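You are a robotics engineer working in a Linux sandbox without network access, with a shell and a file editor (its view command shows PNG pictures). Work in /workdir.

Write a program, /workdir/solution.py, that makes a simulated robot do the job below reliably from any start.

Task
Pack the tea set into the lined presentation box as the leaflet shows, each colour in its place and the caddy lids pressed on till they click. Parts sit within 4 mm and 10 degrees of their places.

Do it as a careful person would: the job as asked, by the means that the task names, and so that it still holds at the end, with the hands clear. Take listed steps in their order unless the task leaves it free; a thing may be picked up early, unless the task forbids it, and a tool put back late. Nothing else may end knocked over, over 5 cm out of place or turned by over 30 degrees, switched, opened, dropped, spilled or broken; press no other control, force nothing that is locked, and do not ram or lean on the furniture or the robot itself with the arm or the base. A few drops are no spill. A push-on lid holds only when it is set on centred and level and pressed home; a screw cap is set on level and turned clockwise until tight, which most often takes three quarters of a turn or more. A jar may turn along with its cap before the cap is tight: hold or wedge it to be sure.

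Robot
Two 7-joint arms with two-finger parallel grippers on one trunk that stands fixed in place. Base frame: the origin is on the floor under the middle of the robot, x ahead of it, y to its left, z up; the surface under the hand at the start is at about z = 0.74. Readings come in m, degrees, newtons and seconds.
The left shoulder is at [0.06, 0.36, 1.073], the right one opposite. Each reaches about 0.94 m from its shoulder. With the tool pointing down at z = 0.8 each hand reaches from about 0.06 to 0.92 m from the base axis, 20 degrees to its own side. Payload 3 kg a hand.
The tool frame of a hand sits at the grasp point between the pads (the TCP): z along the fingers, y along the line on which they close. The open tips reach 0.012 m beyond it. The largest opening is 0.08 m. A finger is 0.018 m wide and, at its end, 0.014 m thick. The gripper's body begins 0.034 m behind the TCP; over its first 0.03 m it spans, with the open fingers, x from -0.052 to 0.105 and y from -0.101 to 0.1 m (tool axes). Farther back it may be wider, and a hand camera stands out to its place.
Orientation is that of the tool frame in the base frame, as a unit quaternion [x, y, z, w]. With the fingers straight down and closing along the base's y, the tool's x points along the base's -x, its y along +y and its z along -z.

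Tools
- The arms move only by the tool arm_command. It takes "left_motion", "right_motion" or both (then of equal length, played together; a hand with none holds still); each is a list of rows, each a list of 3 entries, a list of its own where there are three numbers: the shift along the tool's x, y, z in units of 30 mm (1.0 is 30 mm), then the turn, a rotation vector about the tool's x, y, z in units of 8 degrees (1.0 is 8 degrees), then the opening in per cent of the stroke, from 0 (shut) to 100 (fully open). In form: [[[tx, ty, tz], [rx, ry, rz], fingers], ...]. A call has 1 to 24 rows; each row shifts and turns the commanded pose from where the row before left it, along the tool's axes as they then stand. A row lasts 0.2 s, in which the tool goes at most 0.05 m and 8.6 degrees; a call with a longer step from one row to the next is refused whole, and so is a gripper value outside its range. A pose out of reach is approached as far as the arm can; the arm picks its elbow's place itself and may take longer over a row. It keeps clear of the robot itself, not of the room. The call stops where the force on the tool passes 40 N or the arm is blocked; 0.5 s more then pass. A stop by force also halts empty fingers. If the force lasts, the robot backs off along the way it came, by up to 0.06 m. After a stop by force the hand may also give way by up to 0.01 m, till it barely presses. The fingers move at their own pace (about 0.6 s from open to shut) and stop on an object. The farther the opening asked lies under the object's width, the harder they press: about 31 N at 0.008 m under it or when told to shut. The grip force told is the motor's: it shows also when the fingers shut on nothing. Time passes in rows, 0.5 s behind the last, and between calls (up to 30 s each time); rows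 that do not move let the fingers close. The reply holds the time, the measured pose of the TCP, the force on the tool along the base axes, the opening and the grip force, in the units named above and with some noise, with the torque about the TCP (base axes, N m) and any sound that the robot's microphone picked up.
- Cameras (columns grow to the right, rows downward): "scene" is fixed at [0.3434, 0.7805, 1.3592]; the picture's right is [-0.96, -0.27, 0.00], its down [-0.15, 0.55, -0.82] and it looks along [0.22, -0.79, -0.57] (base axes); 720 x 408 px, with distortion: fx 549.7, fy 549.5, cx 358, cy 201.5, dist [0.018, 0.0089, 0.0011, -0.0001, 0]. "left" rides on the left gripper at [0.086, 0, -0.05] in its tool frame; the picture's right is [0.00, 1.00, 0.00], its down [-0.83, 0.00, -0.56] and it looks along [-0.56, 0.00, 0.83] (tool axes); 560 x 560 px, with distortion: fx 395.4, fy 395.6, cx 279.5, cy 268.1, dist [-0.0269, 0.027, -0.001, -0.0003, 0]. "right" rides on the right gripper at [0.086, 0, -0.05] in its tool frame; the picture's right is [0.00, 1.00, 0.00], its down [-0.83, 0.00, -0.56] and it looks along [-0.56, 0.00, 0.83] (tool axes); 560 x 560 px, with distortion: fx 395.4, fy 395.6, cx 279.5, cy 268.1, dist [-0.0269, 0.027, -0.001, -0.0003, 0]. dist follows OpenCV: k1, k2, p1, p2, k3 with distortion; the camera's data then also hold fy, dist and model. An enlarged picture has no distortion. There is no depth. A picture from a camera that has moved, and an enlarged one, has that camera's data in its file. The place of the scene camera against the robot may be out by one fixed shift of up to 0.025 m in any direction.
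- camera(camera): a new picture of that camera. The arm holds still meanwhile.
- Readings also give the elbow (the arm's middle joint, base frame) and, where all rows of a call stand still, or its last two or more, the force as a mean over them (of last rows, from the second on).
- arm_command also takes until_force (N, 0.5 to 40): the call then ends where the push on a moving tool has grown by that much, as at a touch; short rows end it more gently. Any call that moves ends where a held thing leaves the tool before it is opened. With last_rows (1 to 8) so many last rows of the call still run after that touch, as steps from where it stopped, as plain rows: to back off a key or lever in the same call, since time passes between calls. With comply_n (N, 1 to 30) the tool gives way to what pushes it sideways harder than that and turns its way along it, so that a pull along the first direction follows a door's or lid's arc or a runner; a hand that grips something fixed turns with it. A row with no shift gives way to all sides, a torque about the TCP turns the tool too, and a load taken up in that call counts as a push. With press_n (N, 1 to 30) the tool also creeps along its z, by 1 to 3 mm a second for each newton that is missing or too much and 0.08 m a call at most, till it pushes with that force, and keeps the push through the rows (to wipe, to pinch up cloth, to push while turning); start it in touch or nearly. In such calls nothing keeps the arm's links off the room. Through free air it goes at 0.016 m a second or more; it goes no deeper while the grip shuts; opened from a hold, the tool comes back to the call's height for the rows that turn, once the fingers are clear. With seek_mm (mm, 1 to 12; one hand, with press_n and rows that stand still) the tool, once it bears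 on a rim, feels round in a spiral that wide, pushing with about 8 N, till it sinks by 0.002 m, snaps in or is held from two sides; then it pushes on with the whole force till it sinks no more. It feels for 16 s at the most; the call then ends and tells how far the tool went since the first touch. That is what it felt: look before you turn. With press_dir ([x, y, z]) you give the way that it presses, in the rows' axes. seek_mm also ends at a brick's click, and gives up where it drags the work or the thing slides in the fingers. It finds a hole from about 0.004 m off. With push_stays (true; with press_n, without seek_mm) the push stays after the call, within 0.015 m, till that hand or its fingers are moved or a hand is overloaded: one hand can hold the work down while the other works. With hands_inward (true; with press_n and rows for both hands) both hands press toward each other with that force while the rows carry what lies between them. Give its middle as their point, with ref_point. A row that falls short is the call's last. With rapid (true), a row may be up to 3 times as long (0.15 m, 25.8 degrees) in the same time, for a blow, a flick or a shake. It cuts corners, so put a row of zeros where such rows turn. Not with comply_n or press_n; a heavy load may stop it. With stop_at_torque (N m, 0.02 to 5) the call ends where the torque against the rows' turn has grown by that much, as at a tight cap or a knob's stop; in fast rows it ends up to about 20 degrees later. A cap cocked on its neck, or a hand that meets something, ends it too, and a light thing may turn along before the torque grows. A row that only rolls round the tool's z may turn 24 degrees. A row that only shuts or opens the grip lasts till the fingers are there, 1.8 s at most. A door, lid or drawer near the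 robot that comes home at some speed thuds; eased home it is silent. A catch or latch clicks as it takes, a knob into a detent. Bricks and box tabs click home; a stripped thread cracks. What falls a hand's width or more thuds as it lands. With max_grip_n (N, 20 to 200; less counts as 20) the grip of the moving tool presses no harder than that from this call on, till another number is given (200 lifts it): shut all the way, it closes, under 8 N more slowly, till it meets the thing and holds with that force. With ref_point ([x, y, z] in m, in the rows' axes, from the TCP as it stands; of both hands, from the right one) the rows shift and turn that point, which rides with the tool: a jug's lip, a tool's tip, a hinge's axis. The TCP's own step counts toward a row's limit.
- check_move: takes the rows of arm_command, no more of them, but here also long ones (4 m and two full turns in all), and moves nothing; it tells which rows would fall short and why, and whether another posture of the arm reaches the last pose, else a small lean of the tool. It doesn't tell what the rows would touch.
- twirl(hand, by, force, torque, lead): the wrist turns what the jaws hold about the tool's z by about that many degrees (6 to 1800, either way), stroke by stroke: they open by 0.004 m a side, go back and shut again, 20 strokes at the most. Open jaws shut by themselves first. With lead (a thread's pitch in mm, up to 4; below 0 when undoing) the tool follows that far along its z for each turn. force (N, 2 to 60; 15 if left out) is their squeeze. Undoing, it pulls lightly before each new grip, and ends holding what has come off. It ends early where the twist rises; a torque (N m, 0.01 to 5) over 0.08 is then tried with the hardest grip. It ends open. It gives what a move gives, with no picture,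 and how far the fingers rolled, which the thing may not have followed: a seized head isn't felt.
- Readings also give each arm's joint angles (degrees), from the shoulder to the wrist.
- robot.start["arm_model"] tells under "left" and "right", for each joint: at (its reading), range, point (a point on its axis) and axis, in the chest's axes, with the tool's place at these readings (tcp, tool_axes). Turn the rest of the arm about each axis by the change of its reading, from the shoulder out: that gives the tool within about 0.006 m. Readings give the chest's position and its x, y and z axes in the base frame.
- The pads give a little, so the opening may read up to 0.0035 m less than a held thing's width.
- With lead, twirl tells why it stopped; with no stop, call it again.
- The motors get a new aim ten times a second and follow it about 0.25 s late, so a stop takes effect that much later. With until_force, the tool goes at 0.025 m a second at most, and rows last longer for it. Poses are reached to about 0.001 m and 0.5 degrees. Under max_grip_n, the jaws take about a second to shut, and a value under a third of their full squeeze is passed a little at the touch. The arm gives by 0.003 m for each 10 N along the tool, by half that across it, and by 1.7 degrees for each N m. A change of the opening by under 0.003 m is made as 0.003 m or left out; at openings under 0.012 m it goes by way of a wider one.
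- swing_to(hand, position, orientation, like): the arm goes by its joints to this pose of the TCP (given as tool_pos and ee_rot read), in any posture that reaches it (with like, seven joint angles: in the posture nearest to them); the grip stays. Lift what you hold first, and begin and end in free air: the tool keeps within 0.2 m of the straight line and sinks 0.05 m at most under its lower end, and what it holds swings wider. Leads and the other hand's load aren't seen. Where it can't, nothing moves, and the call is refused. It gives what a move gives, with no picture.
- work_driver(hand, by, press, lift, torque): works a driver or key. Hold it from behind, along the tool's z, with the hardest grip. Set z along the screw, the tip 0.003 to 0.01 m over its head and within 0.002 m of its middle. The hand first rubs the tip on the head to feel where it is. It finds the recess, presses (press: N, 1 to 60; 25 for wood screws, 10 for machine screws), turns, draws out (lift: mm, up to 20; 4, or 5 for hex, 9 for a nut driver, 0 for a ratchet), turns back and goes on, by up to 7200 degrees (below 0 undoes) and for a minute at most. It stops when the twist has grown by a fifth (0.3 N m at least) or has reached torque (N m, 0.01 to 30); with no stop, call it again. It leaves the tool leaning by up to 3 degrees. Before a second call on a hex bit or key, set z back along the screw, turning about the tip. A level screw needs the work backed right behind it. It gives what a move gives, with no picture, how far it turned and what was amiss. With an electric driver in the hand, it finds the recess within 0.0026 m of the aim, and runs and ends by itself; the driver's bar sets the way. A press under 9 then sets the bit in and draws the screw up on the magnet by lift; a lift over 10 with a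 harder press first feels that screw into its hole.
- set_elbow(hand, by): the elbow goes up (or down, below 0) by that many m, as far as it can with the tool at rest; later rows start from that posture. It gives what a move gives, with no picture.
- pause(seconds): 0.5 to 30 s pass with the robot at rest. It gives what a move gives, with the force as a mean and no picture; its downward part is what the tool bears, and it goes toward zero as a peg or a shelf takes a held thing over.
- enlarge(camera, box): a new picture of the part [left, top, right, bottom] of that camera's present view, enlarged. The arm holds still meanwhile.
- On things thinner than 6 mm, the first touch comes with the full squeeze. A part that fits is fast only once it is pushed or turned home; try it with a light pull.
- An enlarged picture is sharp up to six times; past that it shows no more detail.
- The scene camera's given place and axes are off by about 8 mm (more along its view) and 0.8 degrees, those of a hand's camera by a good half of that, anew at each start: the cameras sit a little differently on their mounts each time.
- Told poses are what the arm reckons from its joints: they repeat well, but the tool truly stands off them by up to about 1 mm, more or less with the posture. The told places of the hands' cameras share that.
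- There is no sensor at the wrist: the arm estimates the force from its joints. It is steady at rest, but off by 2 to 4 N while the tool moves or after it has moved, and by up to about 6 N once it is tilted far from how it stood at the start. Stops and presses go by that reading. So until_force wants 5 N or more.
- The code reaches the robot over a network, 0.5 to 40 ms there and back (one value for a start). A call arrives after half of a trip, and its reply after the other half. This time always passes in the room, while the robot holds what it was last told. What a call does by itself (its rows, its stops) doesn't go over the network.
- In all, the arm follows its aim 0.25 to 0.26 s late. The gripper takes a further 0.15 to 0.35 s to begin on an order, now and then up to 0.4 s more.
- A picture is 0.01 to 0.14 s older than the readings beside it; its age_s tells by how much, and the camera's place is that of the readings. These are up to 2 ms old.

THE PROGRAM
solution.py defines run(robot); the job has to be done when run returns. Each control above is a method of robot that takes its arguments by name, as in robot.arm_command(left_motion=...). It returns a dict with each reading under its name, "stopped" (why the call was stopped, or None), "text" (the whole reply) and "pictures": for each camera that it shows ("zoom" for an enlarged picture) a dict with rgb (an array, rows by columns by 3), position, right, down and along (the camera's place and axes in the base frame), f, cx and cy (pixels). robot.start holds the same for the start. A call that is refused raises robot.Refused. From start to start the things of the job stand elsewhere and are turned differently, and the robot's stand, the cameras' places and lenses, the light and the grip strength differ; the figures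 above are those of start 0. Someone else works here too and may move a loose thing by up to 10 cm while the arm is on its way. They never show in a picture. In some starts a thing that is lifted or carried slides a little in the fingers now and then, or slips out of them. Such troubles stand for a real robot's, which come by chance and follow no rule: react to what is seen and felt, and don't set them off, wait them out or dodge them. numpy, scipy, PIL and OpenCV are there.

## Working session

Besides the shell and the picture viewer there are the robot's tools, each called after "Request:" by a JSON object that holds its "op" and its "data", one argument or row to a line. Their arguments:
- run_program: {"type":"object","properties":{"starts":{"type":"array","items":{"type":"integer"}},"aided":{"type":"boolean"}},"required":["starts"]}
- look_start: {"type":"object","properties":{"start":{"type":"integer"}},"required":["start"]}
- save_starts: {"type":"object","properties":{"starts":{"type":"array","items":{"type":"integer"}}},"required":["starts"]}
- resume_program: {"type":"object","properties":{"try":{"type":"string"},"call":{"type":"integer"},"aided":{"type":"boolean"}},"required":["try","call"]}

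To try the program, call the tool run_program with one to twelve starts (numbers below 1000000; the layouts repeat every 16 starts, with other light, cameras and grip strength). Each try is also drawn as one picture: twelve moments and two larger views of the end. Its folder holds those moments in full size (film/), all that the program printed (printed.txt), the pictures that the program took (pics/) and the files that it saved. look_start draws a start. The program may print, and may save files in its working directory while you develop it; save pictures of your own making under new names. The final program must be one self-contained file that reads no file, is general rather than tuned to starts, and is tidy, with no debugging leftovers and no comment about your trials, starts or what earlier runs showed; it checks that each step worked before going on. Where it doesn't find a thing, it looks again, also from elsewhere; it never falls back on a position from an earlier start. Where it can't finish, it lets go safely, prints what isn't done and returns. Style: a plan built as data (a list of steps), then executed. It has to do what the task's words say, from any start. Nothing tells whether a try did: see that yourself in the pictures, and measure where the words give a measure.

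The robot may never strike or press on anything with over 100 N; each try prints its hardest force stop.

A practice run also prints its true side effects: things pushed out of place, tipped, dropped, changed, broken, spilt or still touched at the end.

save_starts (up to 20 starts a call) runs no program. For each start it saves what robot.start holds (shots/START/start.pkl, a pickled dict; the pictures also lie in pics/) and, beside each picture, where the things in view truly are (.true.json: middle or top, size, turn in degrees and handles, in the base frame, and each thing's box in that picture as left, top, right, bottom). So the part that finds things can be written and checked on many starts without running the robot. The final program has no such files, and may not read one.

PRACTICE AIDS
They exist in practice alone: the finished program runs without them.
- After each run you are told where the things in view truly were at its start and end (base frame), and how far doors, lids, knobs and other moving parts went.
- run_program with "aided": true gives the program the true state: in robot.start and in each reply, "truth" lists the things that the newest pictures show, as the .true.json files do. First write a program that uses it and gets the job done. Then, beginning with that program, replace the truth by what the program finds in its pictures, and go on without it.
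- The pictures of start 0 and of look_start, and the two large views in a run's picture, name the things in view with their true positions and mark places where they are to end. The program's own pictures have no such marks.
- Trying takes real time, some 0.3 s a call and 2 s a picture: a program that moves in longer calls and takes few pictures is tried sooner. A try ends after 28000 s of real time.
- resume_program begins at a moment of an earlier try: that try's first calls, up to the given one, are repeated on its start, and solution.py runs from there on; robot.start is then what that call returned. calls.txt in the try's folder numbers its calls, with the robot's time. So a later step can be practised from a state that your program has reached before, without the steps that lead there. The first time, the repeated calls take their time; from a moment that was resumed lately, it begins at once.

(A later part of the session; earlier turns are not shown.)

```bash
cd /workdir; cat src/00_head.py src/10_shapes.py src/15_set.py
```

```text
"""Packs the tea set into its lined presentation box, step by step as the leaflet shows."""

import copy
import itertools
from collections import namedtuple

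import cv2
import numpy as np
from scipy.ndimage import gaussian_filter1d
from scipy.optimize import linear_sum_assignment
from scipy.spatial import cKDTree
from scipy.spatial.transform import Rotation

MM = 0.001
UP = np.array([0.0, 0.0, 1.0])
DOWN = np.diag([-1.0, 1.0, -1.0])       # the tool with its fingers down, closing along the base's y


# ---------------------------------------------------------------------------
# Geometry: poses are 4 x 4 matrices, angles are in degrees
# ---------------------------------------------------------------------------

def unit(vectors):
    return vectors / np.maximum(np.linalg.norm(vectors, axis=-1, keepdims=True), 1e-12)


def wrap(angle):
    return (angle + 180) % 360 - 180


def frame(rotation, position):
    rotation, position = np.asarray(rotation, float), np.asarray(position, float)
    pose = np.zeros(np.broadcast_shapes(rotation.shape[:-2], position.shape[:-1]) + (4, 4))
    pose[..., :3, :3], pose[..., :3, 3], pose[..., 3, 3] = rotation, position, 1
    return pose


def turn_matrix(vectors):
    """Rotation matrices of rotation vectors that are given in degrees."""
    vectors = np.asarray(vectors, float)
    return Rotation.from_rotvec(np.radians(vectors.reshape(-1, 3))).as_matrix().reshape(vectors.shape + (3,))


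def level(x, y, z, yaw=0.0):
    return frame(turn_matrix(np.multiply.outer(yaw, UP)), [x, y, z])


def inverse(pose):
    back = np.swapaxes(pose[..., :3, :3], -1, -2)
    return frame(back, -(back @ pose[..., :3, 3:])[..., 0])


def apply(pose, points):
    return points @ pose[:3, :3].T + pose[:3, 3]


def twisted(pose, twist, pivot):
    """The pose shifted by twist[:3] and turned about the pivot by twist[3:] (radians)."""
    turn = Rotation.from_rotvec(twist[3:]).as_matrix()
    return frame(turn, pivot + twist[:3] - turn @ pivot) @ pose


def raised(pose, height):
    return frame(np.eye(3), np.multiply.outer(height, UP)) @ pose


def yaw_of(pose):
    return np.degrees(np.arctan2(pose[..., 1, 0], pose[..., 0, 0]))


def lean_of(pose):
    return np.degrees(np.arccos(np.clip(pose[..., 2, 2], -1, 1)))


def attitude(angles):
    """The tool's rotation for (yaw, pitch, roll); a positive pitch swings the fingers away from the camera."""
    yaw, pitch, roll = np.moveaxis(np.asarray(angles, float), -1, 0)
    return turn_matrix(np.multiply.outer(yaw, UP)) @ turn_matrix(np.stack([roll, -pitch, 0 * yaw], -1)) @ DOWN


def angles_of(rotation):
    """The inverse of attitude(), with the yaw between -180 and 180."""
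    turn = rotation @ DOWN
    yaw = np.degrees(np.arctan2(turn[..., 1, 0] - turn[..., 0, 1], turn[..., 0, 0] + turn[..., 1, 1]))
    swing = turn_matrix(np.multiply.outer(-yaw, UP)) @ turn
    swing = np.degrees(Rotation.from_matrix(swing.reshape(-1, 3, 3)).as_rotvec()).reshape(yaw.shape + (3,))
    return np.stack([yaw, -swing[..., 1], swing[..., 0]], -1)


def corners(box, margin=0.0):
    """The eight corners of a box that is given as (lowest corner, highest corner)."""
    return np.array(list(itertools.product(*zip(box[0] - margin, box[1] + margin))))


def finger_boxes(width):
    """Both fingers at this opening, as boxes in the tool's frame."""
    one = np.array([[[-9, 0, -8], [9, 14.5, 12]], [[-10, 1, -15], [10, 20, -8]], [[-11, 6, -34], [11, 27, -15]]]) * MM
    one[:, :, 1] += width / 2
    other = one.copy()
    other[:, :, 1] = -one[:, ::-1, 1]
    return np.vstack([one, other])


# ---------------------------------------------------------------------------
# Shapes: outline(eye) gives the edges that a camera sees, plan those that are searched for from above,
# and skin the points that the hand has to keep off. A shape's origin is the middle of its foot.
# ---------------------------------------------------------------------------

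def ring(radius, height, count, centre=(0, 0)):
    """Points and tangents round a level circle."""
    angle = np.arange(count) * 2 * np.pi / count
    cos, sin = np.cos(angle), np.sin(angle)
    return np.c_[centre[0] + radius * cos, centre[1] + radius * sin, np.full(count, height)], np.c_[-sin, cos, 0 * cos]


def line(start, end, spacing):
    """Points and tangents along a straight edge, short of its ends."""
    start, end = np.array(start, float), np.array(end, float)
    count = max(3, round(np.linalg.norm(end - start) / spacing))
    return start + np.outer((np.arange(count) + 1) / (count + 1), end - start), np.tile(unit(end - start), (count, 1))


def oblong(x, y, length, width, height, spacing):
    ends = [(x + i * length / 2, y + j * width / 2, height) for i, j in ((-1, -1), (1, -1), (1, 1), (-1, 1))]
    return joined(line(ends[k - 1], ends[k], spacing) for k in range(4))


def joined(curves):
    return tuple(np.vstack(column) for column in zip(*curves))


def resampled(path, spacing):
    """A polyline's own points, and more between them so that no gap is wider than the spacing."""
    pieces = [np.linspace(a, b, int(np.linalg.norm(b - a) / spacing) + 1, endpoint=False)
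              for a, b in zip(path, path[1:])]
    return np.vstack(pieces + [path[-1]])


def block_skin(low, high, spacing=4 * MM):
    """Points on the top and sides of a block."""
    axes = [np.linspace(a, b, int((b - a) / spacing) + 2) for a, b in zip(low, high)]
    grid = np.stack(np.meshgrid(*axes), -1).reshape(-1, 3)
    return grid[(grid[:, :2] == low[:2]).any(1) | (grid == high).any(1)]


class Round:
    """A turned part: its outer profile as (radius, height), the inner circles that show from above,
    and any tubes that stand out from it, as (x, height, radius). All in mm."""

    def __init__(self, profile, circles, rim, tubes=()):
        self.profile = resampled(np.array(profile) * MM, 3 * MM)
        self.rings = np.vstack([ring(r, z, 72)[0] for r, z in np.array(profile) * MM])
        self.circles = [ring(r * MM, z * MM, 40) for r, z in circles]
        self.tubes = [resampled(np.array(tube) * MM, 2.5 * MM) for tube in tubes]
        self.plan = joined(ring(r * MM, rim[0] * MM, 60) for r in rim[1:])
        self.radius, self.height = self.profile.max(0)
        widest = np.maximum.accumulate(self.profile[::-1, 0])[::-1]
        skin = [ring(r, z, int(r / (0.6 * MM)) + 1)[0] for r, z in zip(widest, self.profile[:, 1])]
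        for tube in self.tubes:
            skin += [np.c_[tube[:, 0], 0 * tube[:, 0], tube[:, 1]] + np.outer(tube[:, 2], way)
                     for way in np.vstack([np.eye(3), -np.eye(3)])]
        self.skin = np.vstack(skin)
        self.span = np.hypot(self.skin[:, 0], self.skin[:, 1]).max()

    def inside(self, points):
        """How far points lie within the outer profile."""
        radius = np.interp(points[..., 2], *self.profile.T[::-1], left=0, right=0)
        return radius - np.hypot(points[..., 0], points[..., 1])

    def outline(self, eye):
        curves = [self.silhouette(eye)] + [self.tube_sides(tube, eye) for tube in self.tubes]
        return joined(curves + (self.circles if eye[2] > self.height else []))

    def silhouette(self, eye):
        ahead = unit(self.height / 2 * UP - eye)
        right = unit(np.cross(ahead, [0.1, 0.9, 0.4]))
        rays = self.rings - eye
        flat = rays @ np.c_[right, np.cross(ahead, right)] / (rays @ ahead)[:, None]
        hull = cv2.convexHull(flat.astype(np.float32), returnPoints=False)[:, 0]
        hull = np.r_[hull, hull[0]]
        arc = np.r_[0, np.linalg.norm(np.diff(flat[hull], axis=0), axis=1).cumsum()]
        marks = (np.arange(72) + 0.5) * arc[-1] / 72
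        after = np.searchsorted(arc, marks)
        start, end = self.rings[hull[after - 1]], self.rings[hull[after]]
        points = start + (end - start) * ((marks - arc[after - 1]) / (arc[after] - arc[after - 1]))[:, None]
        real = (self.inside(points) > -0.25 * MM) | (np.abs(end - start)[:, 2] < MM)
        return points[real], unit(end - start)[real]

    def tube_sides(self, tube, eye):
        middle = np.c_[tube[:, 0], 0 * tube[:, 0], tube[:, 1]]
        along = unit(np.gradient(middle, axis=0))
        side = tube[:, 2:] * unit(np.cross(along, eye - middle))
        points, along = np.vstack([middle + side, middle - side]), np.vstack([along, along])
        sight = points[:, None] + unit(eye - points)[:, None] * np.arange(0, 80, 4)[:, None] * MM
        clear = (self.inside(sight) < 0).all(1)
        return points[clear], along[clear]


class Angular:
    """A part with straight edges: a block (length, width, height) and the openings in its top. All in mm."""

    def __init__(self, size, hollows=(), spacing=3):
        half = np.array(size) * [0.5, 0.5, 1] * MM
        low, high = half * [-1, -1, 0], half
        self.height, self.span, self.skin = high[2], np.hypot(*high[:2]), block_skin(low, high)
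        self.hollows = [oblong(*np.array(hollow) * MM, spacing * MM) for hollow in hollows]
        self.plan = joined([oblong(0, 0, *np.array(size) * MM, spacing * MM)] + self.hollows)
        self.edges = []
        for a, b in itertools.combinations(corners((low, high)), 2):
            if (a != b).sum() == 1:
                faces = np.diag(np.where(a == high, 1.0, -1.0))[a == b]
                self.edges.append((a, faces, line(a, b, spacing * MM)))

    def outline(self, eye):
        facing = [edge for corner, faces, edge in self.edges if (faces @ unit(eye - corner)).max() > 0.03]
        return joined(facing + (self.hollows if eye[2] > self.height else []))


class Case:
    """The presentation box. Its x runs along the long side and its y toward the back."""
    LINING, FLOOR = 24 * MM, 10 * MM
    HOLES = [(-131, 64, 23.9), (-28, 64, 30.4), (62, 64, 26.9), (131, 64, 23.9)] + [
        (x, y, 23.1) for y in (-12, -74) for x in (-128, -64, 0)]
    SLOTS = [(x, -8, 8.45, 55.9) for x in (62, 87, 112, 137)] + [(98, -78, 118, 18.9)]

    def __init__(self):
        self.half, self.height, self.span = np.array([168, 111]) * MM, 38 * MM, 202 * MM
        self.plan = joined([ring(r * MM, self.LINING, 36, (x * MM, y * MM)) for x, y, r in self.HOLES]
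                           + [oblong(*np.array(slot) * MM, self.LINING, 5 * MM) for slot in self.SLOTS])
        walls = block_skin(np.r_[-self.half, 0], np.r_[self.half, self.height])
        walls = walls[(np.abs(walls[:, :2]) == self.half).any(1)]
        inner = walls[walls[:, 2] > self.LINING] * np.r_[1 - 3 * MM / self.half, 1]
        lining = block_skin(np.r_[-self.half, self.LINING], np.r_[self.half, self.LINING], 6 * MM)
        self.skin = np.vstack([walls, inner, np.unique(lining, axis=0)])
        self.inlay = joined([self.plan, oblong(0, 0, *(2 * self.half - 6 * MM), self.LINING, 6 * MM)])
        self.brim = oblong(0, 0, *(2 * self.half), 37.6 * MM, 8 * MM)

    def outline(self, eye):
        points, tangents = self.inlay
        at_wall = points + (eye - points) * (self.height - self.LINING) / (eye[2] - self.LINING)
        clear = (np.abs(at_wall[:, :2]) < self.half - 4 * MM).all(1)
        beyond = (np.cross(self.brim[1], UP) * unit(eye - self.brim[0])).sum(1) < -0.05
        return joined([(points[clear], tangents[clear]), (self.brim[0][beyond], self.brim[1][beyond])])


class Board:
    """The leaflet on its stand. Its origin is the middle of its lower edge and it leans back along x."""

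    def __init__(self):
        foot, rise = np.array([0, 210, 5]) * MM, 300 * MM * turn_matrix([0, 28, 0])[:, 2]
        ends = [foot * [1, -1, 1], foot, foot + rise, foot * [1, -1, 1] + rise]
        self.height, self.span = ends[2][2], 0.3
        self.edges = joined(line(ends[k - 1], ends[k], 12 * MM) for k in range(4))
        self.plan = line(ends[0], ends[1], 3 * MM)
        face = np.linspace(np.linspace(ends[0], ends[1], 61), np.linspace(ends[3], ends[2], 61), 61).reshape(-1, 3)
        self.skin = np.vstack([face, face[np.abs(face[:, 1]) == 210 * MM] * [1, 1, 0] + 5 * MM * UP])

    def outline(self, eye):
        return self.edges


# ---------------------------------------------------------------------------
# The tea set: what each part looks like, where it may be held, and where it belongs
# ---------------------------------------------------------------------------

# shape:  its geometry;  paint: points that show its colour
# marks:  (points, weights for red, green and blue) that answer most when the part's turn is guessed right
# grasps: the ways to hold it, cheapest first;  turns: the turns at which it looks the same, or None if it is round
Kind = namedtuple("Kind", "shape paint marks grasps turns", defaults=(None, (), (), (0,)))

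# tools: tool poses in the part's frame, each with its price;  plays: how much wider than the part the fingers may open
# rough grasps may twist the part and only serve to fetch it nearer
Grasps = namedtuple("Grasps", "prices tools width plays rough")

PITCHES = (0, 7, -7, 14, -14, 21, -21, -27, -33, -38)


def pinches(width, plays, lows, yaws, spots=(0,), rolls=(0,), price=0.0):
    """Grasps across a width at spots along the part's x, with the pads reaching down to each (height, price)."""
    found = []
    x, yaw, roll = np.array(list(itertools.product(spots, yaws, rolls)), float).T
    for (low, low_price), pitch in itertools.product(lows, PITCHES):
        rotation = attitude(np.c_[yaw, np.full(len(x), pitch), roll])
        height = low + np.abs(rotation[:, 2]) @ [9, -width / 2, 12]
        found.append(Grasps(price + low_price + abs(pitch) / 12 + np.abs(x) / 30 + np.abs(roll) / 8,
                            frame(rotation, np.c_[x, 0 * x, height] * MM), width * MM, np.array(plays) * MM, any(rolls)))
    return found


def kind(shape, paint, grasps, marks=(), turns=None):
    return Kind(shape, np.vstack([curve[0] for curve in paint]) * MM,
                [(np.array(points, float) * MM, np.array(weights, float)) for points, weights in marks],
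                sorted(grasps, key=lambda option: option.prices.min()), turns)


ALL_ROUND = np.arange(0, 360, 10)
OFF_AXIS = [yaw for yaw in np.arange(0, 360, 5) if abs(np.sin(np.radians(yaw))) < 0.88]
CELADON = (-1, 0.3, 0.7)

BOX = Kind(Case())
LEAFLET = Kind(Board())
RACK = Kind(Angular((104, 70, 16)))
CUP = kind(Round([(13, 0), (13.3, 2.5), (17.5, 5.5), (20.7, 11), (22.2, 17), (22.8, 23), (23.8, 24.8), (24, 25.8),
                  (23.5, 26.9), (22.2, 27.5)], [(20.2, 26)], rim=(26, 24, 20.2)),
           [ring(22, 27.3, 16), ring(18, 20, 16)],
           pinches(48, (18, 10, 5), [(16, 0), (18, 0.4), (20.5, 1.5)], ALL_ROUND))
CADDY = kind(Round([(22.3, 0), (23, 0.7), (23, 49.6), (22.6, 50)], [(20.3, 50)], rim=(50, 23, 20.3)),
             [ring(21.6, 50, 24)], pinches(46, (18, 10, 5), [(30, 0), (37, 1)], ALL_ROUND))
CADDY_LID = kind(Round([(19.7, 0), (19.7, 6), (23.2, 6.01), (23.2, 16.3), (22, 17.5), (0, 17.6)], [], rim=(15, 23.2)),
                 [ring(14, 17.5, 16)], pinches(46.4, (18, 10, 5), [(7, 0)], ALL_ROUND))
PITCHER = kind(Round([(20, 0), (23.5, 3), (25.2, 8), (25.5, 15), (24.8, 28), (23.9, 40), (24.7, 47), (24.2, 48)],
                     [(21.8, 47.5), (24.6, 47.6)], rim=(48, 24.7, 21.8)),
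               [ring(23.2, 48, 24)], pinches(49.5, (18, 10, 6), [(27.5, 0), (33, 0.5), (39, 1.5)], OFF_AXIS),
               marks=[([(26, y, 48) for y in (-1.5, 0, 1.5)], CELADON), ([(22.6, y, 48) for y in (-1, 1)], (0, 0, -0.5))],
               turns=(0,))
STRAINER = kind(Round([(12.5, 0), (20, 11.4), (29, 11.5), (29, 20)], [(29, 20), (27, 20), (17.5, 14.2)],
                      rim=(19, 29, 27, 17.5)),
                [ring(21, 14.5, 16), ring(28, 20, 16)],
                pinches(58, (16, 10, 5), [(5, 0), (9, 0.3), (12.5, 1)], ALL_ROUND))
POT_LID = kind(Round([(13.5, 0), (13.5, 6), (17, 6.3), (17.4, 7.7), (16, 9.3), (10, 12), (3.2, 13.5), (3, 17),
                      (4.5, 19.5), (4.8, 21.5), (4.3, 24.5), (2.5, 26.5), (0, 27)], [(17.3, 7.7)], rim=(8, 17.4)),
               [ring(13, 11, 16)], pinches(9.6, (16, 8), [(15.5, 0), (17.5, 1)], ALL_ROUND),
               marks=[(ring(0.7, 12, 5, (9.3, 0))[0], (0, -0.5, -0.5))], turns=(0,))
HANDLE = [(-29, 38.5, 4.5), (-34, 41.5, 4.3), (-39.5, 42.8, 4.2), (-44.5, 40.5, 4), (-47.7, 35.5, 3.8),
          (-48.3, 29.5, 3.8), (-47, 23.5, 3.9), (-43, 18, 4.1), (-37, 14.8, 4.5), (-30, 13.8, 4.8)]
TEAPOT = kind(Round([(20, 0), (21, 2.5), (26, 7), (29.7, 14), (31.4, 25), (30.3, 33), (27, 39.5), (21.3, 45.5),
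                     (19.6, 48.3), (18.8, 49)], [(15, 46.5)], rim=(47, 19.5, 15),
                    tubes=[HANDLE, [(32, 27, 6.5), (32, 38, 5.5), (33.3, 47.5, 4.3)]]),
              [ring(24, 43, 16)], pinches(62.8, (16, 10, 5), [(16.5, 0), (19.5, 0.7)], OFF_AXIS),
              marks=[([(x, 0, z) for x, z, _ in HANDLE[2:8]], CELADON)], turns=(0,))
COASTER = kind(Angular((7, 54, 54)), [line((0, -26, 54), (0, 26, 54), 3)],
               pinches(7, (10, 3.6), [(40, 0), (45, 1)], (90, 270))
               + pinches(54, (16, 8), [(38, 0)], (0, 180), price=4), turns=(0, 180))
SCOOP = kind(Angular((114, 16, 20), [(7, 0, 100, 10, 20)]), [line((-55, y, 20), (55, y, 20), 5) for y in (-6.5, 6.5)],
             pinches(16, (14, 6), [(11, 0), (14, 1)], (0, 180), range(-48, 49, 16))
             + pinches(16, (22, 12), [(8, 0), (11, 0.3), (14, 1)], (0, 180), range(-51, 52, 17), range(-20, 21, 4), 1.5),
             marks=[([(x, 0, 20) for x in (-54, -51, -48, -45)], (1, 0, -0.5))], turns=(0,))

# Colours as tint() gives them.
GLAZE, BAMBOO = (0.0, -0.31, -0.41), (-0.13, 0.09, 0.19)
PARTS = {
    "pitcher": (PITCHER, GLAZE), "teapot": (TEAPOT, GLAZE), "strainer": (STRAINER, GLAZE), "pot lid": (POT_LID, GLAZE),
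    "red caddy": (CADDY, (-0.48, 0.46, 0.07)), "green caddy": (CADDY, (-0.46, -0.35, -0.24)),
    "red lid": (CADDY_LID, (-0.5, 0.69, 0.13)), "green lid": (CADDY_LID, (-0.47, -0.51, -0.32)),
    "white cup": (CUP, (0.21, -0.12, -0.3)), "yellow cup": (CUP, (-0.09, 0.03, 0.36)),
    "pink cup": (CUP, (0.02, 0.16, -0.17)), "green cup": (CUP, (-0.27, -0.35, -0.23)),
    "blue cup": (CUP, (-0.43, -0.28, -0.71)), "black cup": (CUP, (-0.74, -0.08, -0.29)),
    "scoop": (SCOOP, BAMBOO), **{f"coaster {number}": (COASTER, BAMBOO) for number in (1, 2, 3, 4)},
}

# A part goes onto its base with its foot at seat = (x, y, z in mm, turn). It first can touch the base `entry` mm above
# that, and may be let go `slack` mm above it. Steps of one stage may be taken in any order.
Step = namedtuple("Step", "stage part base seat entry slack click", defaults=(14, 0, False))

PLAN = [
    Step(1, "pitcher", "box", (62, 64, 10, -90)),
    Step(1, "teapot", "box", (-28, 64, 10, 0)),
    Step(2, "strainer", "pitcher", (0, 0, 36.5, 0), entry=11.5),
    Step(2, "pot lid", "teapot", (0, 0, 40.5, 0), entry=8.5),
    Step(3, "red caddy", "box", (-131, 64, 10, 0)),
    Step(3, "green caddy", "box", (131, 64, 10, 0)),
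    Step(4, "red lid", "red caddy", (0, 0, 44, 0), entry=6, click=True),
    Step(4, "green lid", "green caddy", (0, 0, 44, 0), entry=6, click=True),
    Step(5, "green cup", "box", (-128, -74, 10, 0), slack=2),
    Step(5, "white cup", "box", (-128, -12, 10, 0), slack=2),
    Step(5, "yellow cup", "box", (-64, -12, 10, 0), slack=2),
    Step(5, "blue cup", "box", (-64, -74, 10, 0), slack=2),
    Step(5, "pink cup", "box", (0, -12, 10, 0), slack=2),
    Step(5, "black cup", "box", (0, -74, 10, 0), slack=2),
    Step(6, "scoop", "box", (98, -78, 10, 0), slack=4.5),
    Step(6, "coaster 1", "box", (62, -8, 10, 0)),
    Step(6, "coaster 2", "box", (87, -8, 10, 0)),
    Step(6, "coaster 3", "box", (112, -8, 10, 0)),
    Step(6, "coaster 4", "box", (137, -8, 10, 0)),
]
```

```bash
cd /workdir; cat src/20_vision.py
```

```text
# ---------------------------------------------------------------------------
# Pictures
# ---------------------------------------------------------------------------

OPPONENT = np.array([[1 / 3, 1 / 3, 1 / 3], [1, -1, 0], [0.5, 0.5, -1]]).T


class View:
    """One picture of a hand camera, free of distortion, with the hand's state at that time."""

    def __init__(self, picture, eye, tool, width):
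        self.eye, self.tool, self.width = eye, tool, width
        self.lens = np.array([[picture["f"], 0, picture["cx"] - 0.5],
                              [0, picture.get("fy", picture["f"]), picture["cy"] - 0.5], [0, 0, 1]])
        self.size = picture["rgb"].shape[1::-1]
        grid = cv2.initUndistortRectifyMap(self.lens, np.array(picture.get("dist", [0.0] * 5), float),
                                           None, self.lens, self.size, cv2.CV_32FC1)
        smooth = cv2.GaussianBlur(picture["rgb"].astype(np.float32), (0, 0), 0.7)
        self.image = cv2.remap(smooth, *grid, cv2.INTER_CUBIC, borderMode=cv2.BORDER_REPLICATE).clip(0, 255)
        axes = np.array([picture["right"], picture["down"], picture["along"]], float).T
        self.told = frame(Rotation.from_matrix(axes).as_matrix(), picture["position"])
        self.place()

    def place(self):
        """Apply the camera's mounting correction and blank out the fingers."""
        self.pose = self.told @ self.eye.mount
        self.origin = self.pose[:3, 3]
        self.matrix = self.lens @ inverse(self.pose)[:3]
        self.open = np.zeros(self.size[::-1], np.uint8)
        self.open[4:-4, 4:-4] = 1
        for box in finger_boxes(self.width):
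            self.blank(apply(self.tool, corners(box, self.eye.slack)))

    def copy(self):
        twin = copy.copy(self)
        twin.open = self.open.copy()
        return twin

    def blank(self, points):
        """Ignore the part of the picture that these points' hull covers."""
        points = points[(points - self.origin) @ self.pose[:3, 2] > 0.01]
        if len(points):
            cv2.fillConvexPoly(self.open, cv2.convexHull(self.project(points).round().astype(np.int32)), 0)

    def covers(self, pose, span):
        """Whether anything within the span of a pose may be in the picture."""
        depth = (pose[:3, 3] - self.origin) @ self.pose[:3, 2]
        return depth > 0.02 and np.abs(self.project(pose[:3, 3]) / self.size - 0.5).max() < 0.5 + span / depth

    def project(self, points):
        q = points @ self.matrix[:, :3].T + self.matrix[:, 3]
        return q[..., :2] / np.maximum(q[..., 2:], 1e-4)

    def shows(self, pixels):
        u, v = (np.clip(pixels[..., k], 0, self.size[k] - 1).round().astype(int) for k in (0, 1))
        return self.open[v, u] > 0

    def sample(self, pixels):
        grid = pixels.astype(np.float32).reshape(len(pixels), -1, 2)
        values = cv2.remap(self.image, grid, None, cv2.INTER_LINEAR, borderMode=cv2.BORDER_REPLICATE)
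        return values.reshape(*pixels.shape[:-1], 3)

    def flatten(self, chart, height):
        """The picture laid onto a level plane, and where on it the picture is of use."""
        plane = np.array([[0, chart.cell, chart.low[0]], [chart.cell, 0, chart.low[1]], [0, 0, height], [0, 0, 1]])
        warp, size = self.matrix @ plane, chart.shape[::-1]
        flat = cv2.warpPerspective(self.image, warp, size, flags=cv2.INTER_LINEAR | cv2.WARP_INVERSE_MAP)
        seen = cv2.warpPerspective(self.open, warp, size, flags=cv2.INTER_NEAREST | cv2.WARP_INVERSE_MAP)
        rows, columns = np.ogrid[:size[1], :size[0]]
        ahead = warp[2, 0] * columns + warp[2, 1] * rows + warp[2, 2] > 0.03
        return flat, (cv2.erode(seen, np.ones((3, 3))) > 0) & ahead


class Eye:
    """What is known of one hand camera: how it sits on its mount, and how it renders the table."""

    def __init__(self):
        self.mount = np.eye(4)
        self.slack = 8 * MM
        self.wood = None


class Chart:
    """A grid over a part of the table; rows run along x, columns along y."""

    def __init__(self, low, high, cell):
        self.low, self.cell = np.array(low, float), cell
        self.shape = tuple(int(n) + 1 for n in (np.array(high) - self.low) / cell)

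    def places(self, rows, columns):
        return self.low + self.cell * np.stack([rows, columns], -1)


class Edges:
    """How strongly a picture changes across a predicted outline, on either side of it."""
    STEP = 0.5

    def __init__(self, view, points, tangents, reach):
        pixels = view.project(points)
        along = unit(view.project(points + 1e-4 * tangents) - pixels)
        across = along[:, ::-1] * [1, -1]
        keep = view.shows(pixels) & view.shows(pixels + 3 * across) & view.shows(pixels - 3 * across)
        self.view, self.points, self.pixels, self.across = view, points[keep], pixels[keep], across[keep]
        self.middle = int(reach / self.STEP)
        self.offsets = np.arange(-self.middle, self.middle + 1) * self.STEP
        self.strength = np.zeros((0, len(self.offsets)))
        if keep.any():
            steps = np.arange(-self.middle - 1, self.middle + 2) * self.STEP
            line = self.pixels[:, None] + steps[:, None] * self.across[:, None]
            colours = sum(view.sample(line + k * along[keep, None]) for k in (-1.2, 0, 1.2)) / 3
            self.strength = np.linalg.norm(colours[:, 2:] - colours[:, :-2], axis=2)
            self.strength /= colours.mean((1, 2))[:, None] + 60

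    def slopes(self, twists, pivot):
        """Pixels across the outline for a unit of each twist about the pivot."""
        shifts = twists[:, None, :3] + np.cross(twists[:, None, 3:], self.points - pivot)
        return ((self.view.project(self.points + 1e-5 * shifts) - self.pixels) * self.across).sum(2).T / 1e-5

    def support(self, offsets, blur):
        """Total evidence of an edge for each column of trial offsets, which may be out by the blur."""
        index = (offsets / self.STEP + self.middle).round().clip(0, 2 * self.middle).astype(int)
        evidence = self.strength / (self.strength + 0.03 + 0.5 * self.strength.max(1, keepdims=True, initial=0))
        return np.take_along_axis(gaussian_filter1d(evidence, blur / self.STEP), index, 1).sum(0)

    def nearest(self, spread):
        """Offset of the likeliest edge at each point, and the trust in it."""
        g = self.strength
        peak = np.zeros_like(g)
        peak[:, 1:-1] = g[:, 1:-1] * (g[:, 1:-1] >= g[:, :-2]) * (g[:, 1:-1] > g[:, 2:])
        best = (peak * np.exp(-0.5 * (self.offsets / spread) ** 2)).argmax(1).clip(1, g.shape[1] - 2)
        rows = np.arange(len(g))
        before, at, after = g[rows, best - 1], g[rows, best], g[rows, best + 1]
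        fine = np.clip(0.5 * (before - after) / np.minimum(before - 2 * at + after, -1e-9), -1, 1)
        found = peak[rows, best] ** 2
        return self.offsets[best] + self.STEP * fine, found / (found + 0.022 ** 2)


def outlines(shape, pose, views, reach, floor):
    """The edge evidence round a shape's outline in each view that shows some of it."""
    found = []
    for view in views:
        if not view.covers(pose, shape.span):
            continue
        points, tangents = shape.outline(apply(inverse(pose), view.origin))
        points, tangents = apply(pose, points), tangents @ pose[:3, :3].T
        above = points[:, 2] > floor
        pixels = reach * view.lens[0, 0] / np.linalg.norm(view.origin - pose[:3, 3])
        edges = Edges(view, points[above], tangents[above], 4 + min(pixels, 60))
        if len(edges.points) >= 8:
            edges.share = len(edges.points) / above.sum()
            found.append(edges)
    return found


Match = namedtuple("Match", "pose score seen")


def fit(shape, pose, views, freedom, pivot=None, floor=0.0):
    """Move a shape till its outline lies on the pictures' edges.

    freedom holds the twists by which the pose may be off, each as large as it is likely to get.
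    The match tells which share of the outline found an edge, and how many whole outlines were in view.
    """
    freedom = np.array(freedom, float)
    pivot = pose[:3, 3] if pivot is None else pivot
    reach = np.linalg.norm(freedom[:, :3], axis=1).max() + shape.span * np.linalg.norm(freedom[:, 3:], axis=1).max()
    amounts, span, blur = np.zeros(len(freedom)), 1.0, np.inf
    while blur > 0.6:
        groups = outlines(shape, twisted(pose, amounts @ freedom, pivot), views, 1.2 * span * reach, floor)
        if not groups:
            return Match(pose, 0.0, 0.0)
        slopes = [edges.slopes(freedom, pivot) for edges in groups]
        effect = span * np.sqrt((np.vstack(slopes) ** 2).mean(0))
        counts = np.ceil(np.clip(effect / 0.6, 1, (3000 ** (1 / len(freedom)) - 1) / 2)).astype(int)
        steps = np.stack(np.meshgrid(*[np.linspace(-span, span, 2 * n + 1) for n in counts])).reshape(len(freedom), -1)
        blur = np.linalg.norm(effect / counts) / 3.5
        support = sum(edges.support(slope @ steps, blur) for edges, slope in zip(groups, slopes))
        trials = amounts[:, None] + steps
        amounts, span = trials[:, (support * (1 - 0.04 * (trials ** 2).sum(0))).argmax()], span / 2
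    for spread in (2.0, 1.5, 1.0, None):
        moved = twisted(pose, amounts @ freedom, pivot)
        groups = outlines(shape, moved, views, 0, floor)
        if not groups:
            return Match(pose, 0.0, 0.0)
        offsets, trust = np.hstack([edges.nearest(spread or 1.0) for edges in groups])
        if spread is None:
            return Match(moved, float((trust * np.exp(-(offsets / 1.5) ** 4)).mean()), sum(e.share for e in groups))
        slope = np.vstack([edges.slopes(freedom, pivot) for edges in groups])
        amounts = amounts + robust_step(slope, offsets, trust, 0.5 * spread, amounts)


def robust_step(slope, offsets, trust, scale, amounts):
    """Least squares that discounts outliers and holds the amounts near zero where the edges say little."""
    step = np.zeros(slope.shape[1])
    for _ in range(5):
        weight = trust / (1 + ((offsets - slope @ step) / scale) ** 2)
        step = np.linalg.solve(slope.T @ (slope * weight[:, None]) + 2 * np.eye(len(step)),
                               slope.T @ (weight * offsets) - 2 * amounts)
    return step


def on_table(shift, turn=0.0):
    """The freedom of a thing that stands on a level surface."""
    twists = [[shift, 0, 0, 0, 0, 0], [0, shift, 0, 0, 0, 0]]
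    return twists + [[0, 0, 0, 0, 0, np.radians(turn)]] if turn else twists


def edge_field(views, chart, height):
    """Direction (as a doubled angle) and clearness of the edges on which the views agree at this height."""
    total, weights = np.zeros(chart.shape, np.complex64), np.full(chart.shape, 0.25, np.float32)
    for view in views:
        flat, seen = view.flatten(chart, height)
        flat = np.log(flat + 40)
        gx, gy = cv2.Sobel(flat, -1, 0, 1, scale=1 / 8), cv2.Sobel(flat, -1, 1, 0, scale=1 / 8)
        xx, yy, xy = (cv2.transform(product, np.ones((1, 3))) for product in (gx * gx, gy * gy, gx * gy))
        total += seen * (xx - yy + 2j * xy) / (xx + yy + 0.05 ** 2)
        weights += seen
    return total / weights


def propose(shape, field, chart, foot, count, yaws):
    """The poses at which the shape's level edges agree best with an edge field."""
    points, tangents = shape.plan
    half = int(np.hypot(points[:, 0], points[:, 1]).max() / chart.cell) + 3
    best, turns = np.full(chart.shape, -1, np.float32), np.zeros(chart.shape)
    parts = np.ascontiguousarray(field.real), np.ascontiguousarray(field.imag)
    for yaw in yaws:
        turn = level(0, 0, 0, yaw)
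        rows, columns = (apply(turn, points)[:, :2] / chart.cell).round().astype(int).T + half
        direction = -unit(apply(turn, tangents)[:, :2]).dot([1, 1j]) ** 2
        response = 0
        for part, weights in zip(parts, (direction.real, direction.imag)):
            kernel = np.zeros((2 * half + 1,) * 2, np.float32)
            np.add.at(kernel, (rows, columns), weights / len(weights))
            response = response + cv2.filter2D(part, -1, kernel, borderType=cv2.BORDER_CONSTANT)
        turns[response > best] = yaw
        best = np.maximum(best, response)
    rows, columns = np.nonzero((best == cv2.dilate(best, np.ones((11, 11)))) & (best > 0.1))
    order = np.argsort(-best[rows, columns])[:count]
    return [level(*chart.places(rows[k], columns[k]), foot, turns[rows[k], columns[k]]) for k in order]


def calibrate(views, box, pose, height_doubt):
    """Find how one camera sits on its mount, and the box's pose, from the box's edges in several views."""
    eye = views[0].eye
    sizes = np.diag([8 * MM] * 3 + [0.02] * 3)
    moves = np.diag([0.02, 0.02, height_doubt, 0, 0, 0.1])[[0, 1, 2, 5]]
    amounts = np.r_[np.r_[eye.mount[:3, 3], Rotation.from_matrix(eye.mount[:3, :3]).as_rotvec()] / np.diag(sizes),
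                    np.zeros(4)]
    for spread in (8, 6, 4, 3, 2, 1.5, 1, 1):
        moved, slopes, found = twisted(pose, amounts[6:] @ moves, pose[:3, 3]), [], []
        for edges in outlines(box, moved, views, 3 * spread * MM, 0.0):
            axes = edges.view.pose[:3, :3]
            twists = np.hstack([sizes[:, :3] @ axes.T, sizes[:, 3:] @ axes.T])
            slopes.append(np.hstack([-edges.slopes(twists, edges.view.origin), edges.slopes(moves, moved[:3, 3])]))
            found.append(edges.nearest(spread))
        if not found:
            return Match(pose, 0.0, 0.0)
        offsets, trust = np.hstack(found)
        amounts += robust_step(np.vstack(slopes), offsets, trust, 0.4 * spread, amounts)
        eye.mount, eye.slack = twisted(np.eye(4), amounts[:6] @ sizes, np.zeros(3)), 1.5 * MM
        for view in views:
            view.place()
    return fit(box, twisted(pose, amounts[6:] @ moves, pose[:3, 3]), views, on_table(MM, 0.3))


def colours(view, points):
    """The colours of those points that the view shows."""
    pixels = view.project(points)
    return view.sample(pixels[:, None])[:, 0][view.shows(pixels)]


def tint(views, points):
    """Median colour at these points against the table's: (brightness, redness, yellowness) as log ratios."""
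    seen = np.vstack([(colours(view, points) + 8) / (view.eye.wood + 8) for view in views])
    return np.median(np.log(seen) @ OPPONENT, axis=0) if len(seen) else np.full(3, np.nan)
```

```bash
cd /workdir; cat src/30_scene.py
```

```text
# ---------------------------------------------------------------------------
# The scene: where everything is
# ---------------------------------------------------------------------------

TABLE_HEIGHT = 0.74
WORK_AREA = (0.28, -0.56), (1.02, 0.50)
RACK_FLOOR = 5 * MM
RISE = [0, 0, 2 * MM, 0, 0, 0]


class Trouble(Exception):
    """Something did not go as expected; the job looks again and goes on from what it finds."""


class Thing:
    def __init__(self, name, sort, colour=None):
        self.name, self.kind, self.shape, self.colour = name, sort, sort.shape, colour
        self.pose = None        # where it was last seen
        self.lost = True        # it is not there any more, or has not been seen yet
        self.base = None        # the thing in or on which it sits, once it is packed

    @property
    def place(self):
        return self.pose[:3, 3]

    def skin(self):
        return apply(self.pose, self.shape.skin)


def colour_error(found, expected):
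    """About 1 where a colour is too far off to be the expected one."""
    error = np.linalg.norm((found - expected) / [0.6, 0.2 + 0.25 * abs(expected[1]), 0.17])
    return error if np.isfinite(error) else 9.0


def best_turn(sort, pose, views, turns):
    """The pose turned about its own axis so that the part's marks show best."""
    if not sort.marks:
        return pose
    poses, answer = pose @ level(0, 0, 0, turns), np.zeros(len(turns))
    for (points, weights), view in itertools.product(sort.marks, views):
        pixels = view.project(points @ poses[:, :3, :3].transpose(0, 2, 1) + pose[:3, 3])
        values, shown = (view.sample(pixels) / view.eye.wood @ weights).mean(1), view.shows(pixels).all(1)
        if shown.any():
            answer += shown * (values - np.median(values[shown])) / np.linalg.norm(view.origin - pose[:3, 3])
    if len(turns) > 2:
        answer = gaussian_filter1d(answer, 1.5, mode="wrap") - gaussian_filter1d(answer, 10, mode="wrap")
    return poses[answer.argmax()]


class Scene:
    def __init__(self):
        self.table = TABLE_HEIGHT
        self.parts = {name: Thing(name, *look) for name, look in PARTS.items()}
        self.box, self.leaflet, self.rack = Thing("box", BOX), Thing("leaflet", LEAFLET), Thing("rack", RACK)
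        self.clutter = np.zeros((0, 3))     # the rough outline of whatever else stands about
        self.taken = np.zeros((0, 2))       # places that are not bare table

    def __getitem__(self, name):
        return self.box if name == "box" else self.parts[name]

    def known(self, but=None):
        things = [self.box, self.leaflet, self.rack, *self.parts.values()]
        return [thing for thing in things if not thing.lost and thing is not but]

    def obstacles(self, but=None):
        return np.vstack([thing.skin() for thing in self.known(but)])

    def over_box(self, points, margin=0.0):
        return (np.abs(apply(inverse(self.box.pose), points)[..., :2]) < BOX.shape.half + margin).all(-1)

    def seat(self, step, poses=None):
        """Where a step's part belongs, with its base where it is or at one of the given poses."""
        x, y, z, turn = step.seat
        base = self[step.base].pose if poses is None else poses[self[step.base]]
        return level(*apply(base, np.array([x, y, z]) * MM), yaw_of(self.box.pose) + turn)

    def move(self, thing, pose):
        """Note a thing's new pose; what sits in it goes along."""
        for rider in self.parts.values():
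            if rider.base is thing:
                self.move(rider, pose @ inverse(thing.pose) @ rider.pose)
        thing.pose, thing.lost = pose, False

    # -- measuring a thing whose place is roughly known

    def floor(self, thing):
        """The height below which a thing's outline is hidden by what it sits in."""
        if thing.base is self.box:
            return self.table + Case.LINING + MM
        if thing.base is not None:
            return thing.base.place[2] + thing.base.shape.height - 2 * MM
        return self.table + RACK.shape.height if thing.kind is COASTER else 0.0

    def clear_view(self, view, thing, pose):
        """The view without what stands in front of a thing at this pose."""
        view = view.copy()
        distance = np.linalg.norm((pose[:3, 3] - view.origin)[:2])
        for other in self.known(but=thing):
            if other is self.box:
                hides = not self.over_box(pose[:3, 3]) and self.over_box(np.linspace(pose[:3, 3], view.origin)).any()
            elif other in (self.leaflet, self.rack, thing.base):
                hides = False
            else:
                hides = (thing is self.box or other.base is thing
                         or np.linalg.norm((other.place - view.origin)[:2]) < distance - 5 * MM)
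            if hides:
                skin = other.skin()
                view.blank(skin[skin[:, 2] >= self.floor(other) - 2 * MM])
        return view

    def measure(self, thing, views, freedom, pose=None):
        """Fit a thing near a pose. The match scores nothing where the colour is not the thing's."""
        pose = thing.pose if pose is None else pose
        views = [self.clear_view(view, thing, pose) for view in views if view.covers(pose, thing.shape.span)]
        match = fit(thing.shape, pose, views, freedom, floor=self.floor(thing))
        if thing.colour and match.seen:
            found = tint(views, apply(match.pose, thing.kind.paint))
            if np.isfinite(found).all() and colour_error(found, thing.colour) > 1.3:
                return match._replace(score=0.0)
        return match

    def remeasure(self, thing, views, shift=4 * MM):
        """Measure a standing part again, with its turn. Tells whether it was there."""
        match = self.measure(thing, views, standing(thing.kind, shift))
        if match.score < 0.5 or match.seen < 0.25:
            return False
        if thing.kind is PITCHER or thing.kind is POT_LID:
            pose = best_turn(thing.kind, match.pose, [self.clear_view(view, thing, match.pose) for view in views],
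                             np.arange(0, 360, 3))
            match = match._replace(pose=pose)
        self.move(thing, match.pose)
        return True

    def measure_box(self, views, shift):
        """Measure the box again. Tells whether it may still be there."""
        pose = raised(self.box.pose, self.table - self.box.place[2])
        match = self.measure(self.box, views, on_table(shift, 250 * shift) + [RISE], pose)
        if match.score > 0.6 and match.seen > 0.08:
            self.move(self.box, match.pose)
        return match.score > 0.45 or match.seen < 0.15

    def measure_held(self, thing, view, hold):
        """A held part's pose in the tool's frame, or None. It may have slid and swung between the pads."""
        pose, (x, y, z) = view.tool @ hold, view.tool[:3, :3].T
        spin = [np.r_[0, 0, 0, 0.06 * pose[:3, 2]]] if thing.kind is TEAPOT else []
        best = None
        for slide, swing in ((2 * MM, 0.04), (7 * MM, 0.25), (12 * MM, 0.5)):
            freedom = [np.r_[slide * x, 0, 0, 0], np.r_[1.2 * MM * y, 0, 0, 0], np.r_[slide * z, 0, 0, 0],
                       np.r_[0, 0, 0, swing * y]]
            match = fit(thing.shape, pose, [view], freedom + spin, pivot=view.tool[:3, 3])
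            if best is None or match.score > best.score + 0.05:
                best = match
            if best.score > 0.85:
                break
        return inverse(view.tool) @ best.pose if best.score > 0.45 else None

    def measure_packed(self, step, views):
        """How a part sits at its seat; None where the views show too little of it."""
        part = self[step.part]
        match = self.measure(part, views, standing(part.kind, 3 * MM) + [RISE])
        return match if match.seen > 0.15 else None

    def review(self, views, area):
        """Measure again what the views show, and search the area for what is not where it was."""
        if not self.measure_box(views, 6 * MM):
            self.move(self.box, self.find_box(views).pose)
        loose = [thing for thing in self.parts.values() if thing.base is None]
        for thing in loose:
            if not thing.lost and self.measure(thing, views, standing(thing.kind, MM)).seen > 0.7:
                thing.lost = not self.remeasure(thing, views)
        for in_box in (False, True):
            self.search([thing for thing in loose if thing.lost], views, area, in_box)

    # -- searching

    def find_box(self, views):
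        chart = Chart(*WORK_AREA, 4 * MM)
        field = edge_field(views, chart, self.table + Case.LINING)
        poses = propose(BOX.shape, field, chart, self.table, 3, np.arange(0, 360, 4))
        matches = [fit(BOX.shape, pose, views, on_table(8 * MM, 2)) for pose in poses]
        best = max(matches, key=lambda match: match.score * min(match.seen, 1), default=None)
        if not best or best.score < 0.2:
            raise Trouble("the box was not found")
        return best

    def find_leaflet(self, views):
        chart = Chart(*WORK_AREA, 4 * MM)
        poses = propose(LEAFLET.shape, edge_field(views, chart, self.table + 5 * MM), chart, self.table, 12,
                        np.arange(-40, 41, 2))
        freedom = [[8 * MM, 0, 0, 0, 0, 0], [0, 60 * MM, 0, 0, 0, 0], [0, 0, 0, 0, 0, 0.025]]
        matches = [fit(LEAFLET.shape, pose, views, freedom) for pose in poses]
        best = max(matches, key=lambda match: match.score * min(match.seen, 1), default=None)
        if best and best.score > 0.55:
            self.move(self.leaflet, fit(LEAFLET.shape, best.pose, views, on_table(12 * MM, 0.5)).pose)

    def sightings(self, sort, views, chart, fields, foot):
        """Matches of one kind of part standing at this height, each with its colour."""
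        top = round(foot + sort.shape.plan[0][0, 2], 3)
        if top not in fields:
            fields[top] = edge_field(views, chart, top)
        yaws = np.arange(0, 180, 4) if isinstance(sort.shape, Angular) else [0]
        for pose in propose(sort.shape, fields[top], chart, foot, 28 if sort is CUP else 14, yaws):
            in_box = self.over_box(pose[:3, 3])
            if in_box != (foot > self.table + RACK_FLOOR + MM):
                continue
            pose = best_turn(sort, pose, views, np.arange(0, 360, 180 if sort is SCOOP else 3))
            match = fit(sort.shape, pose, views, standing(sort, 2.5 * MM), floor=in_box * (self.table + Case.LINING))
            if match.score > 0.5 and match.seen > 0.45:
                yield match, tint(views, apply(match.pose, sort.paint))

    def search(self, things, views, area, in_box=False):
        """Share the best sightings out among lost parts: one spot each, the nearer to where it was, the better."""
        chart, fields, offers = Chart(*area, 1.5 * MM), {}, []
        for sort in {id(thing.kind): thing.kind for thing in things}.values():
            feet = (Case.FLOOR, Case.LINING) if in_box else (RACK_FLOOR if sort is COASTER else 0,)
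            for foot in feet:
                for match, colour in self.sightings(sort, views, chart, fields, self.table + foot):
                    offers += [(thing, match, colour) for thing in things if thing.kind is sort]
        spots, best = [], {}
        for thing, match, colour in offers:
            place = match.pose[:3, 3]
            if colour_error(colour, thing.colour) > 1 or any(
                    overlap(other, place) for other in self.parts.values() if not other.lost):
                continue
            away = np.linalg.norm((place - (self.box if thing.pose is None else thing).place)[:2])
            worth = 1 + match.score - 0.3 * colour_error(colour, thing.colour) - 2 * away * (thing.kind is CUP)
            spot = next((k for k, other in enumerate(spots) if np.linalg.norm(other - place[:2]) < 14 * MM), len(spots))
            if spot == len(spots):
                spots.append(place[:2])
            key = things.index(thing), spot
            if worth > best.get(key, (0,))[0]:
                best[key] = worth, match.pose
        table = np.zeros((len(things), len(spots)))
        for key, (worth, _) in best.items():
            table[key] = worth
        for key in zip(*linear_sum_assignment(-table)):
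            if key in best:
                self.move(things[key[0]], best[key][1])

    def find_rack(self):
        """The rack lies under the coasters; they are numbered along it."""
        coasters = [thing for thing in self.parts.values() if thing.kind is COASTER and not thing.lost]
        if coasters:
            poses = sorted((thing.pose for thing in coasters), key=lambda pose: pose[:3, 3] @ coasters[0].pose[:3, 0])
            for thing, pose in zip(coasters, poses):
                thing.pose = pose
            self.move(self.rack, level(*np.mean(poses, 0)[:2, 3], self.table, yaw_of(poses[0])))

    def take_stock(self, views):
        """Calibrate each camera on the box, then find the leaflet, the parts and whatever else stands about."""
        groups = [[view for view in views if view.eye is eye] for eye in dict.fromkeys(view.eye for view in views)]
        poses = []
        for group in groups:
            match = calibrate(group, BOX.shape, self.find_box(group).pose, 0.01)
            if match.score < 0.7:
                raise Trouble("the box was not found")
            poses.append(match.pose)
        if abs(np.mean(poses, 0)[2, 3] - self.table) > 3 * MM:
            self.table = np.mean(poses, 0)[2, 3]
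        for group, pose in zip(groups, poses):
            self.move(self.box, calibrate(group, BOX.shape, raised(pose, self.table - pose[2, 3]), 0).pose)
            self.learn_wood(group)
        self.find_leaflet(views)
        self.search(list(self.parts.values()), views, WORK_AREA)
        self.find_rack()
        self.carve(views)

    def learn_wood(self, views):
        """The table's colour in one camera's pictures."""
        grid = np.stack(np.meshgrid(np.arange(0.33, 0.85, 0.02), np.arange(-0.36, 0.38, 0.02), self.table), -1)
        grid = grid.reshape(-1, 3)[~self.over_box(grid.reshape(-1, 3), 0.03)]
        views[0].eye.wood = np.median(np.vstack([colours(view, grid) for view in views]), 0)

    def carve(self, views):
        """Outline whatever else stands about: the space through which no view sees the bare table."""
        chart = Chart(np.array(WORK_AREA[0]) - 0.06, np.array(WORK_AREA[1]) + 0.04, 6 * MM)
        cells = chart.places(*np.indices(chart.shape))
        explained = cKDTree(self.obstacles()[:, :2]).query(cells, distance_upper_bound=0.02)[0] < 13 * MM
        solid, layers, cross = ~explained, [], cv2.getStructuringElement(cv2.MORPH_CROSS, (3, 3))
        for height in np.arange(0, 0.125, 0.012):
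            for view in views:
                flat, seen = view.flatten(chart, self.table + height)
                hue = np.log((flat + 8) / (view.eye.wood + 8)) @ OPPONENT
                solid = solid & ~(seen & (np.abs(hue) < [0.9, 0.07, 0.11]).all(2))
            solid = cv2.morphologyEx(solid.astype(np.uint8), cv2.MORPH_OPEN, cross) > 0
            if not layers:
                self.taken = cells[solid]
                solid = solid & ~verge(solid)
            wide = cv2.dilate(solid.astype(np.uint8), cross)
            shell = cells[wide > cv2.erode(wide, cross)]
            layers.append(np.c_[shell, np.full(len(shell), self.table + height + 6 * MM)])
        self.clutter = np.vstack(layers)


def verge(solid):
    """The strip of a chart just beyond the table's near and left edges, where nothing stands."""
    rows, columns = np.indices(solid.shape)
    near, left = np.argmax(solid.mean(1) < 0.6), solid.shape[1] - np.argmax(solid.mean(0)[::-1] < 0.6)
    return (rows < near + 2) | ((columns >= left - 2) & (columns < left + 6))


def standing(sort, shift):
    """The freedom of a part that stands upright; only a part with corners or a handle shows its turn in outline."""
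    return on_table(shift, 5 if isinstance(sort.shape, Angular) or sort is TEAPOT else 0)


def overlap(thing, place):
    """Whether a sighting at this place is just the known thing."""
    return np.linalg.norm((thing.place - place)[:2]) < (12 if thing.kind is COASTER else 20) * MM
```

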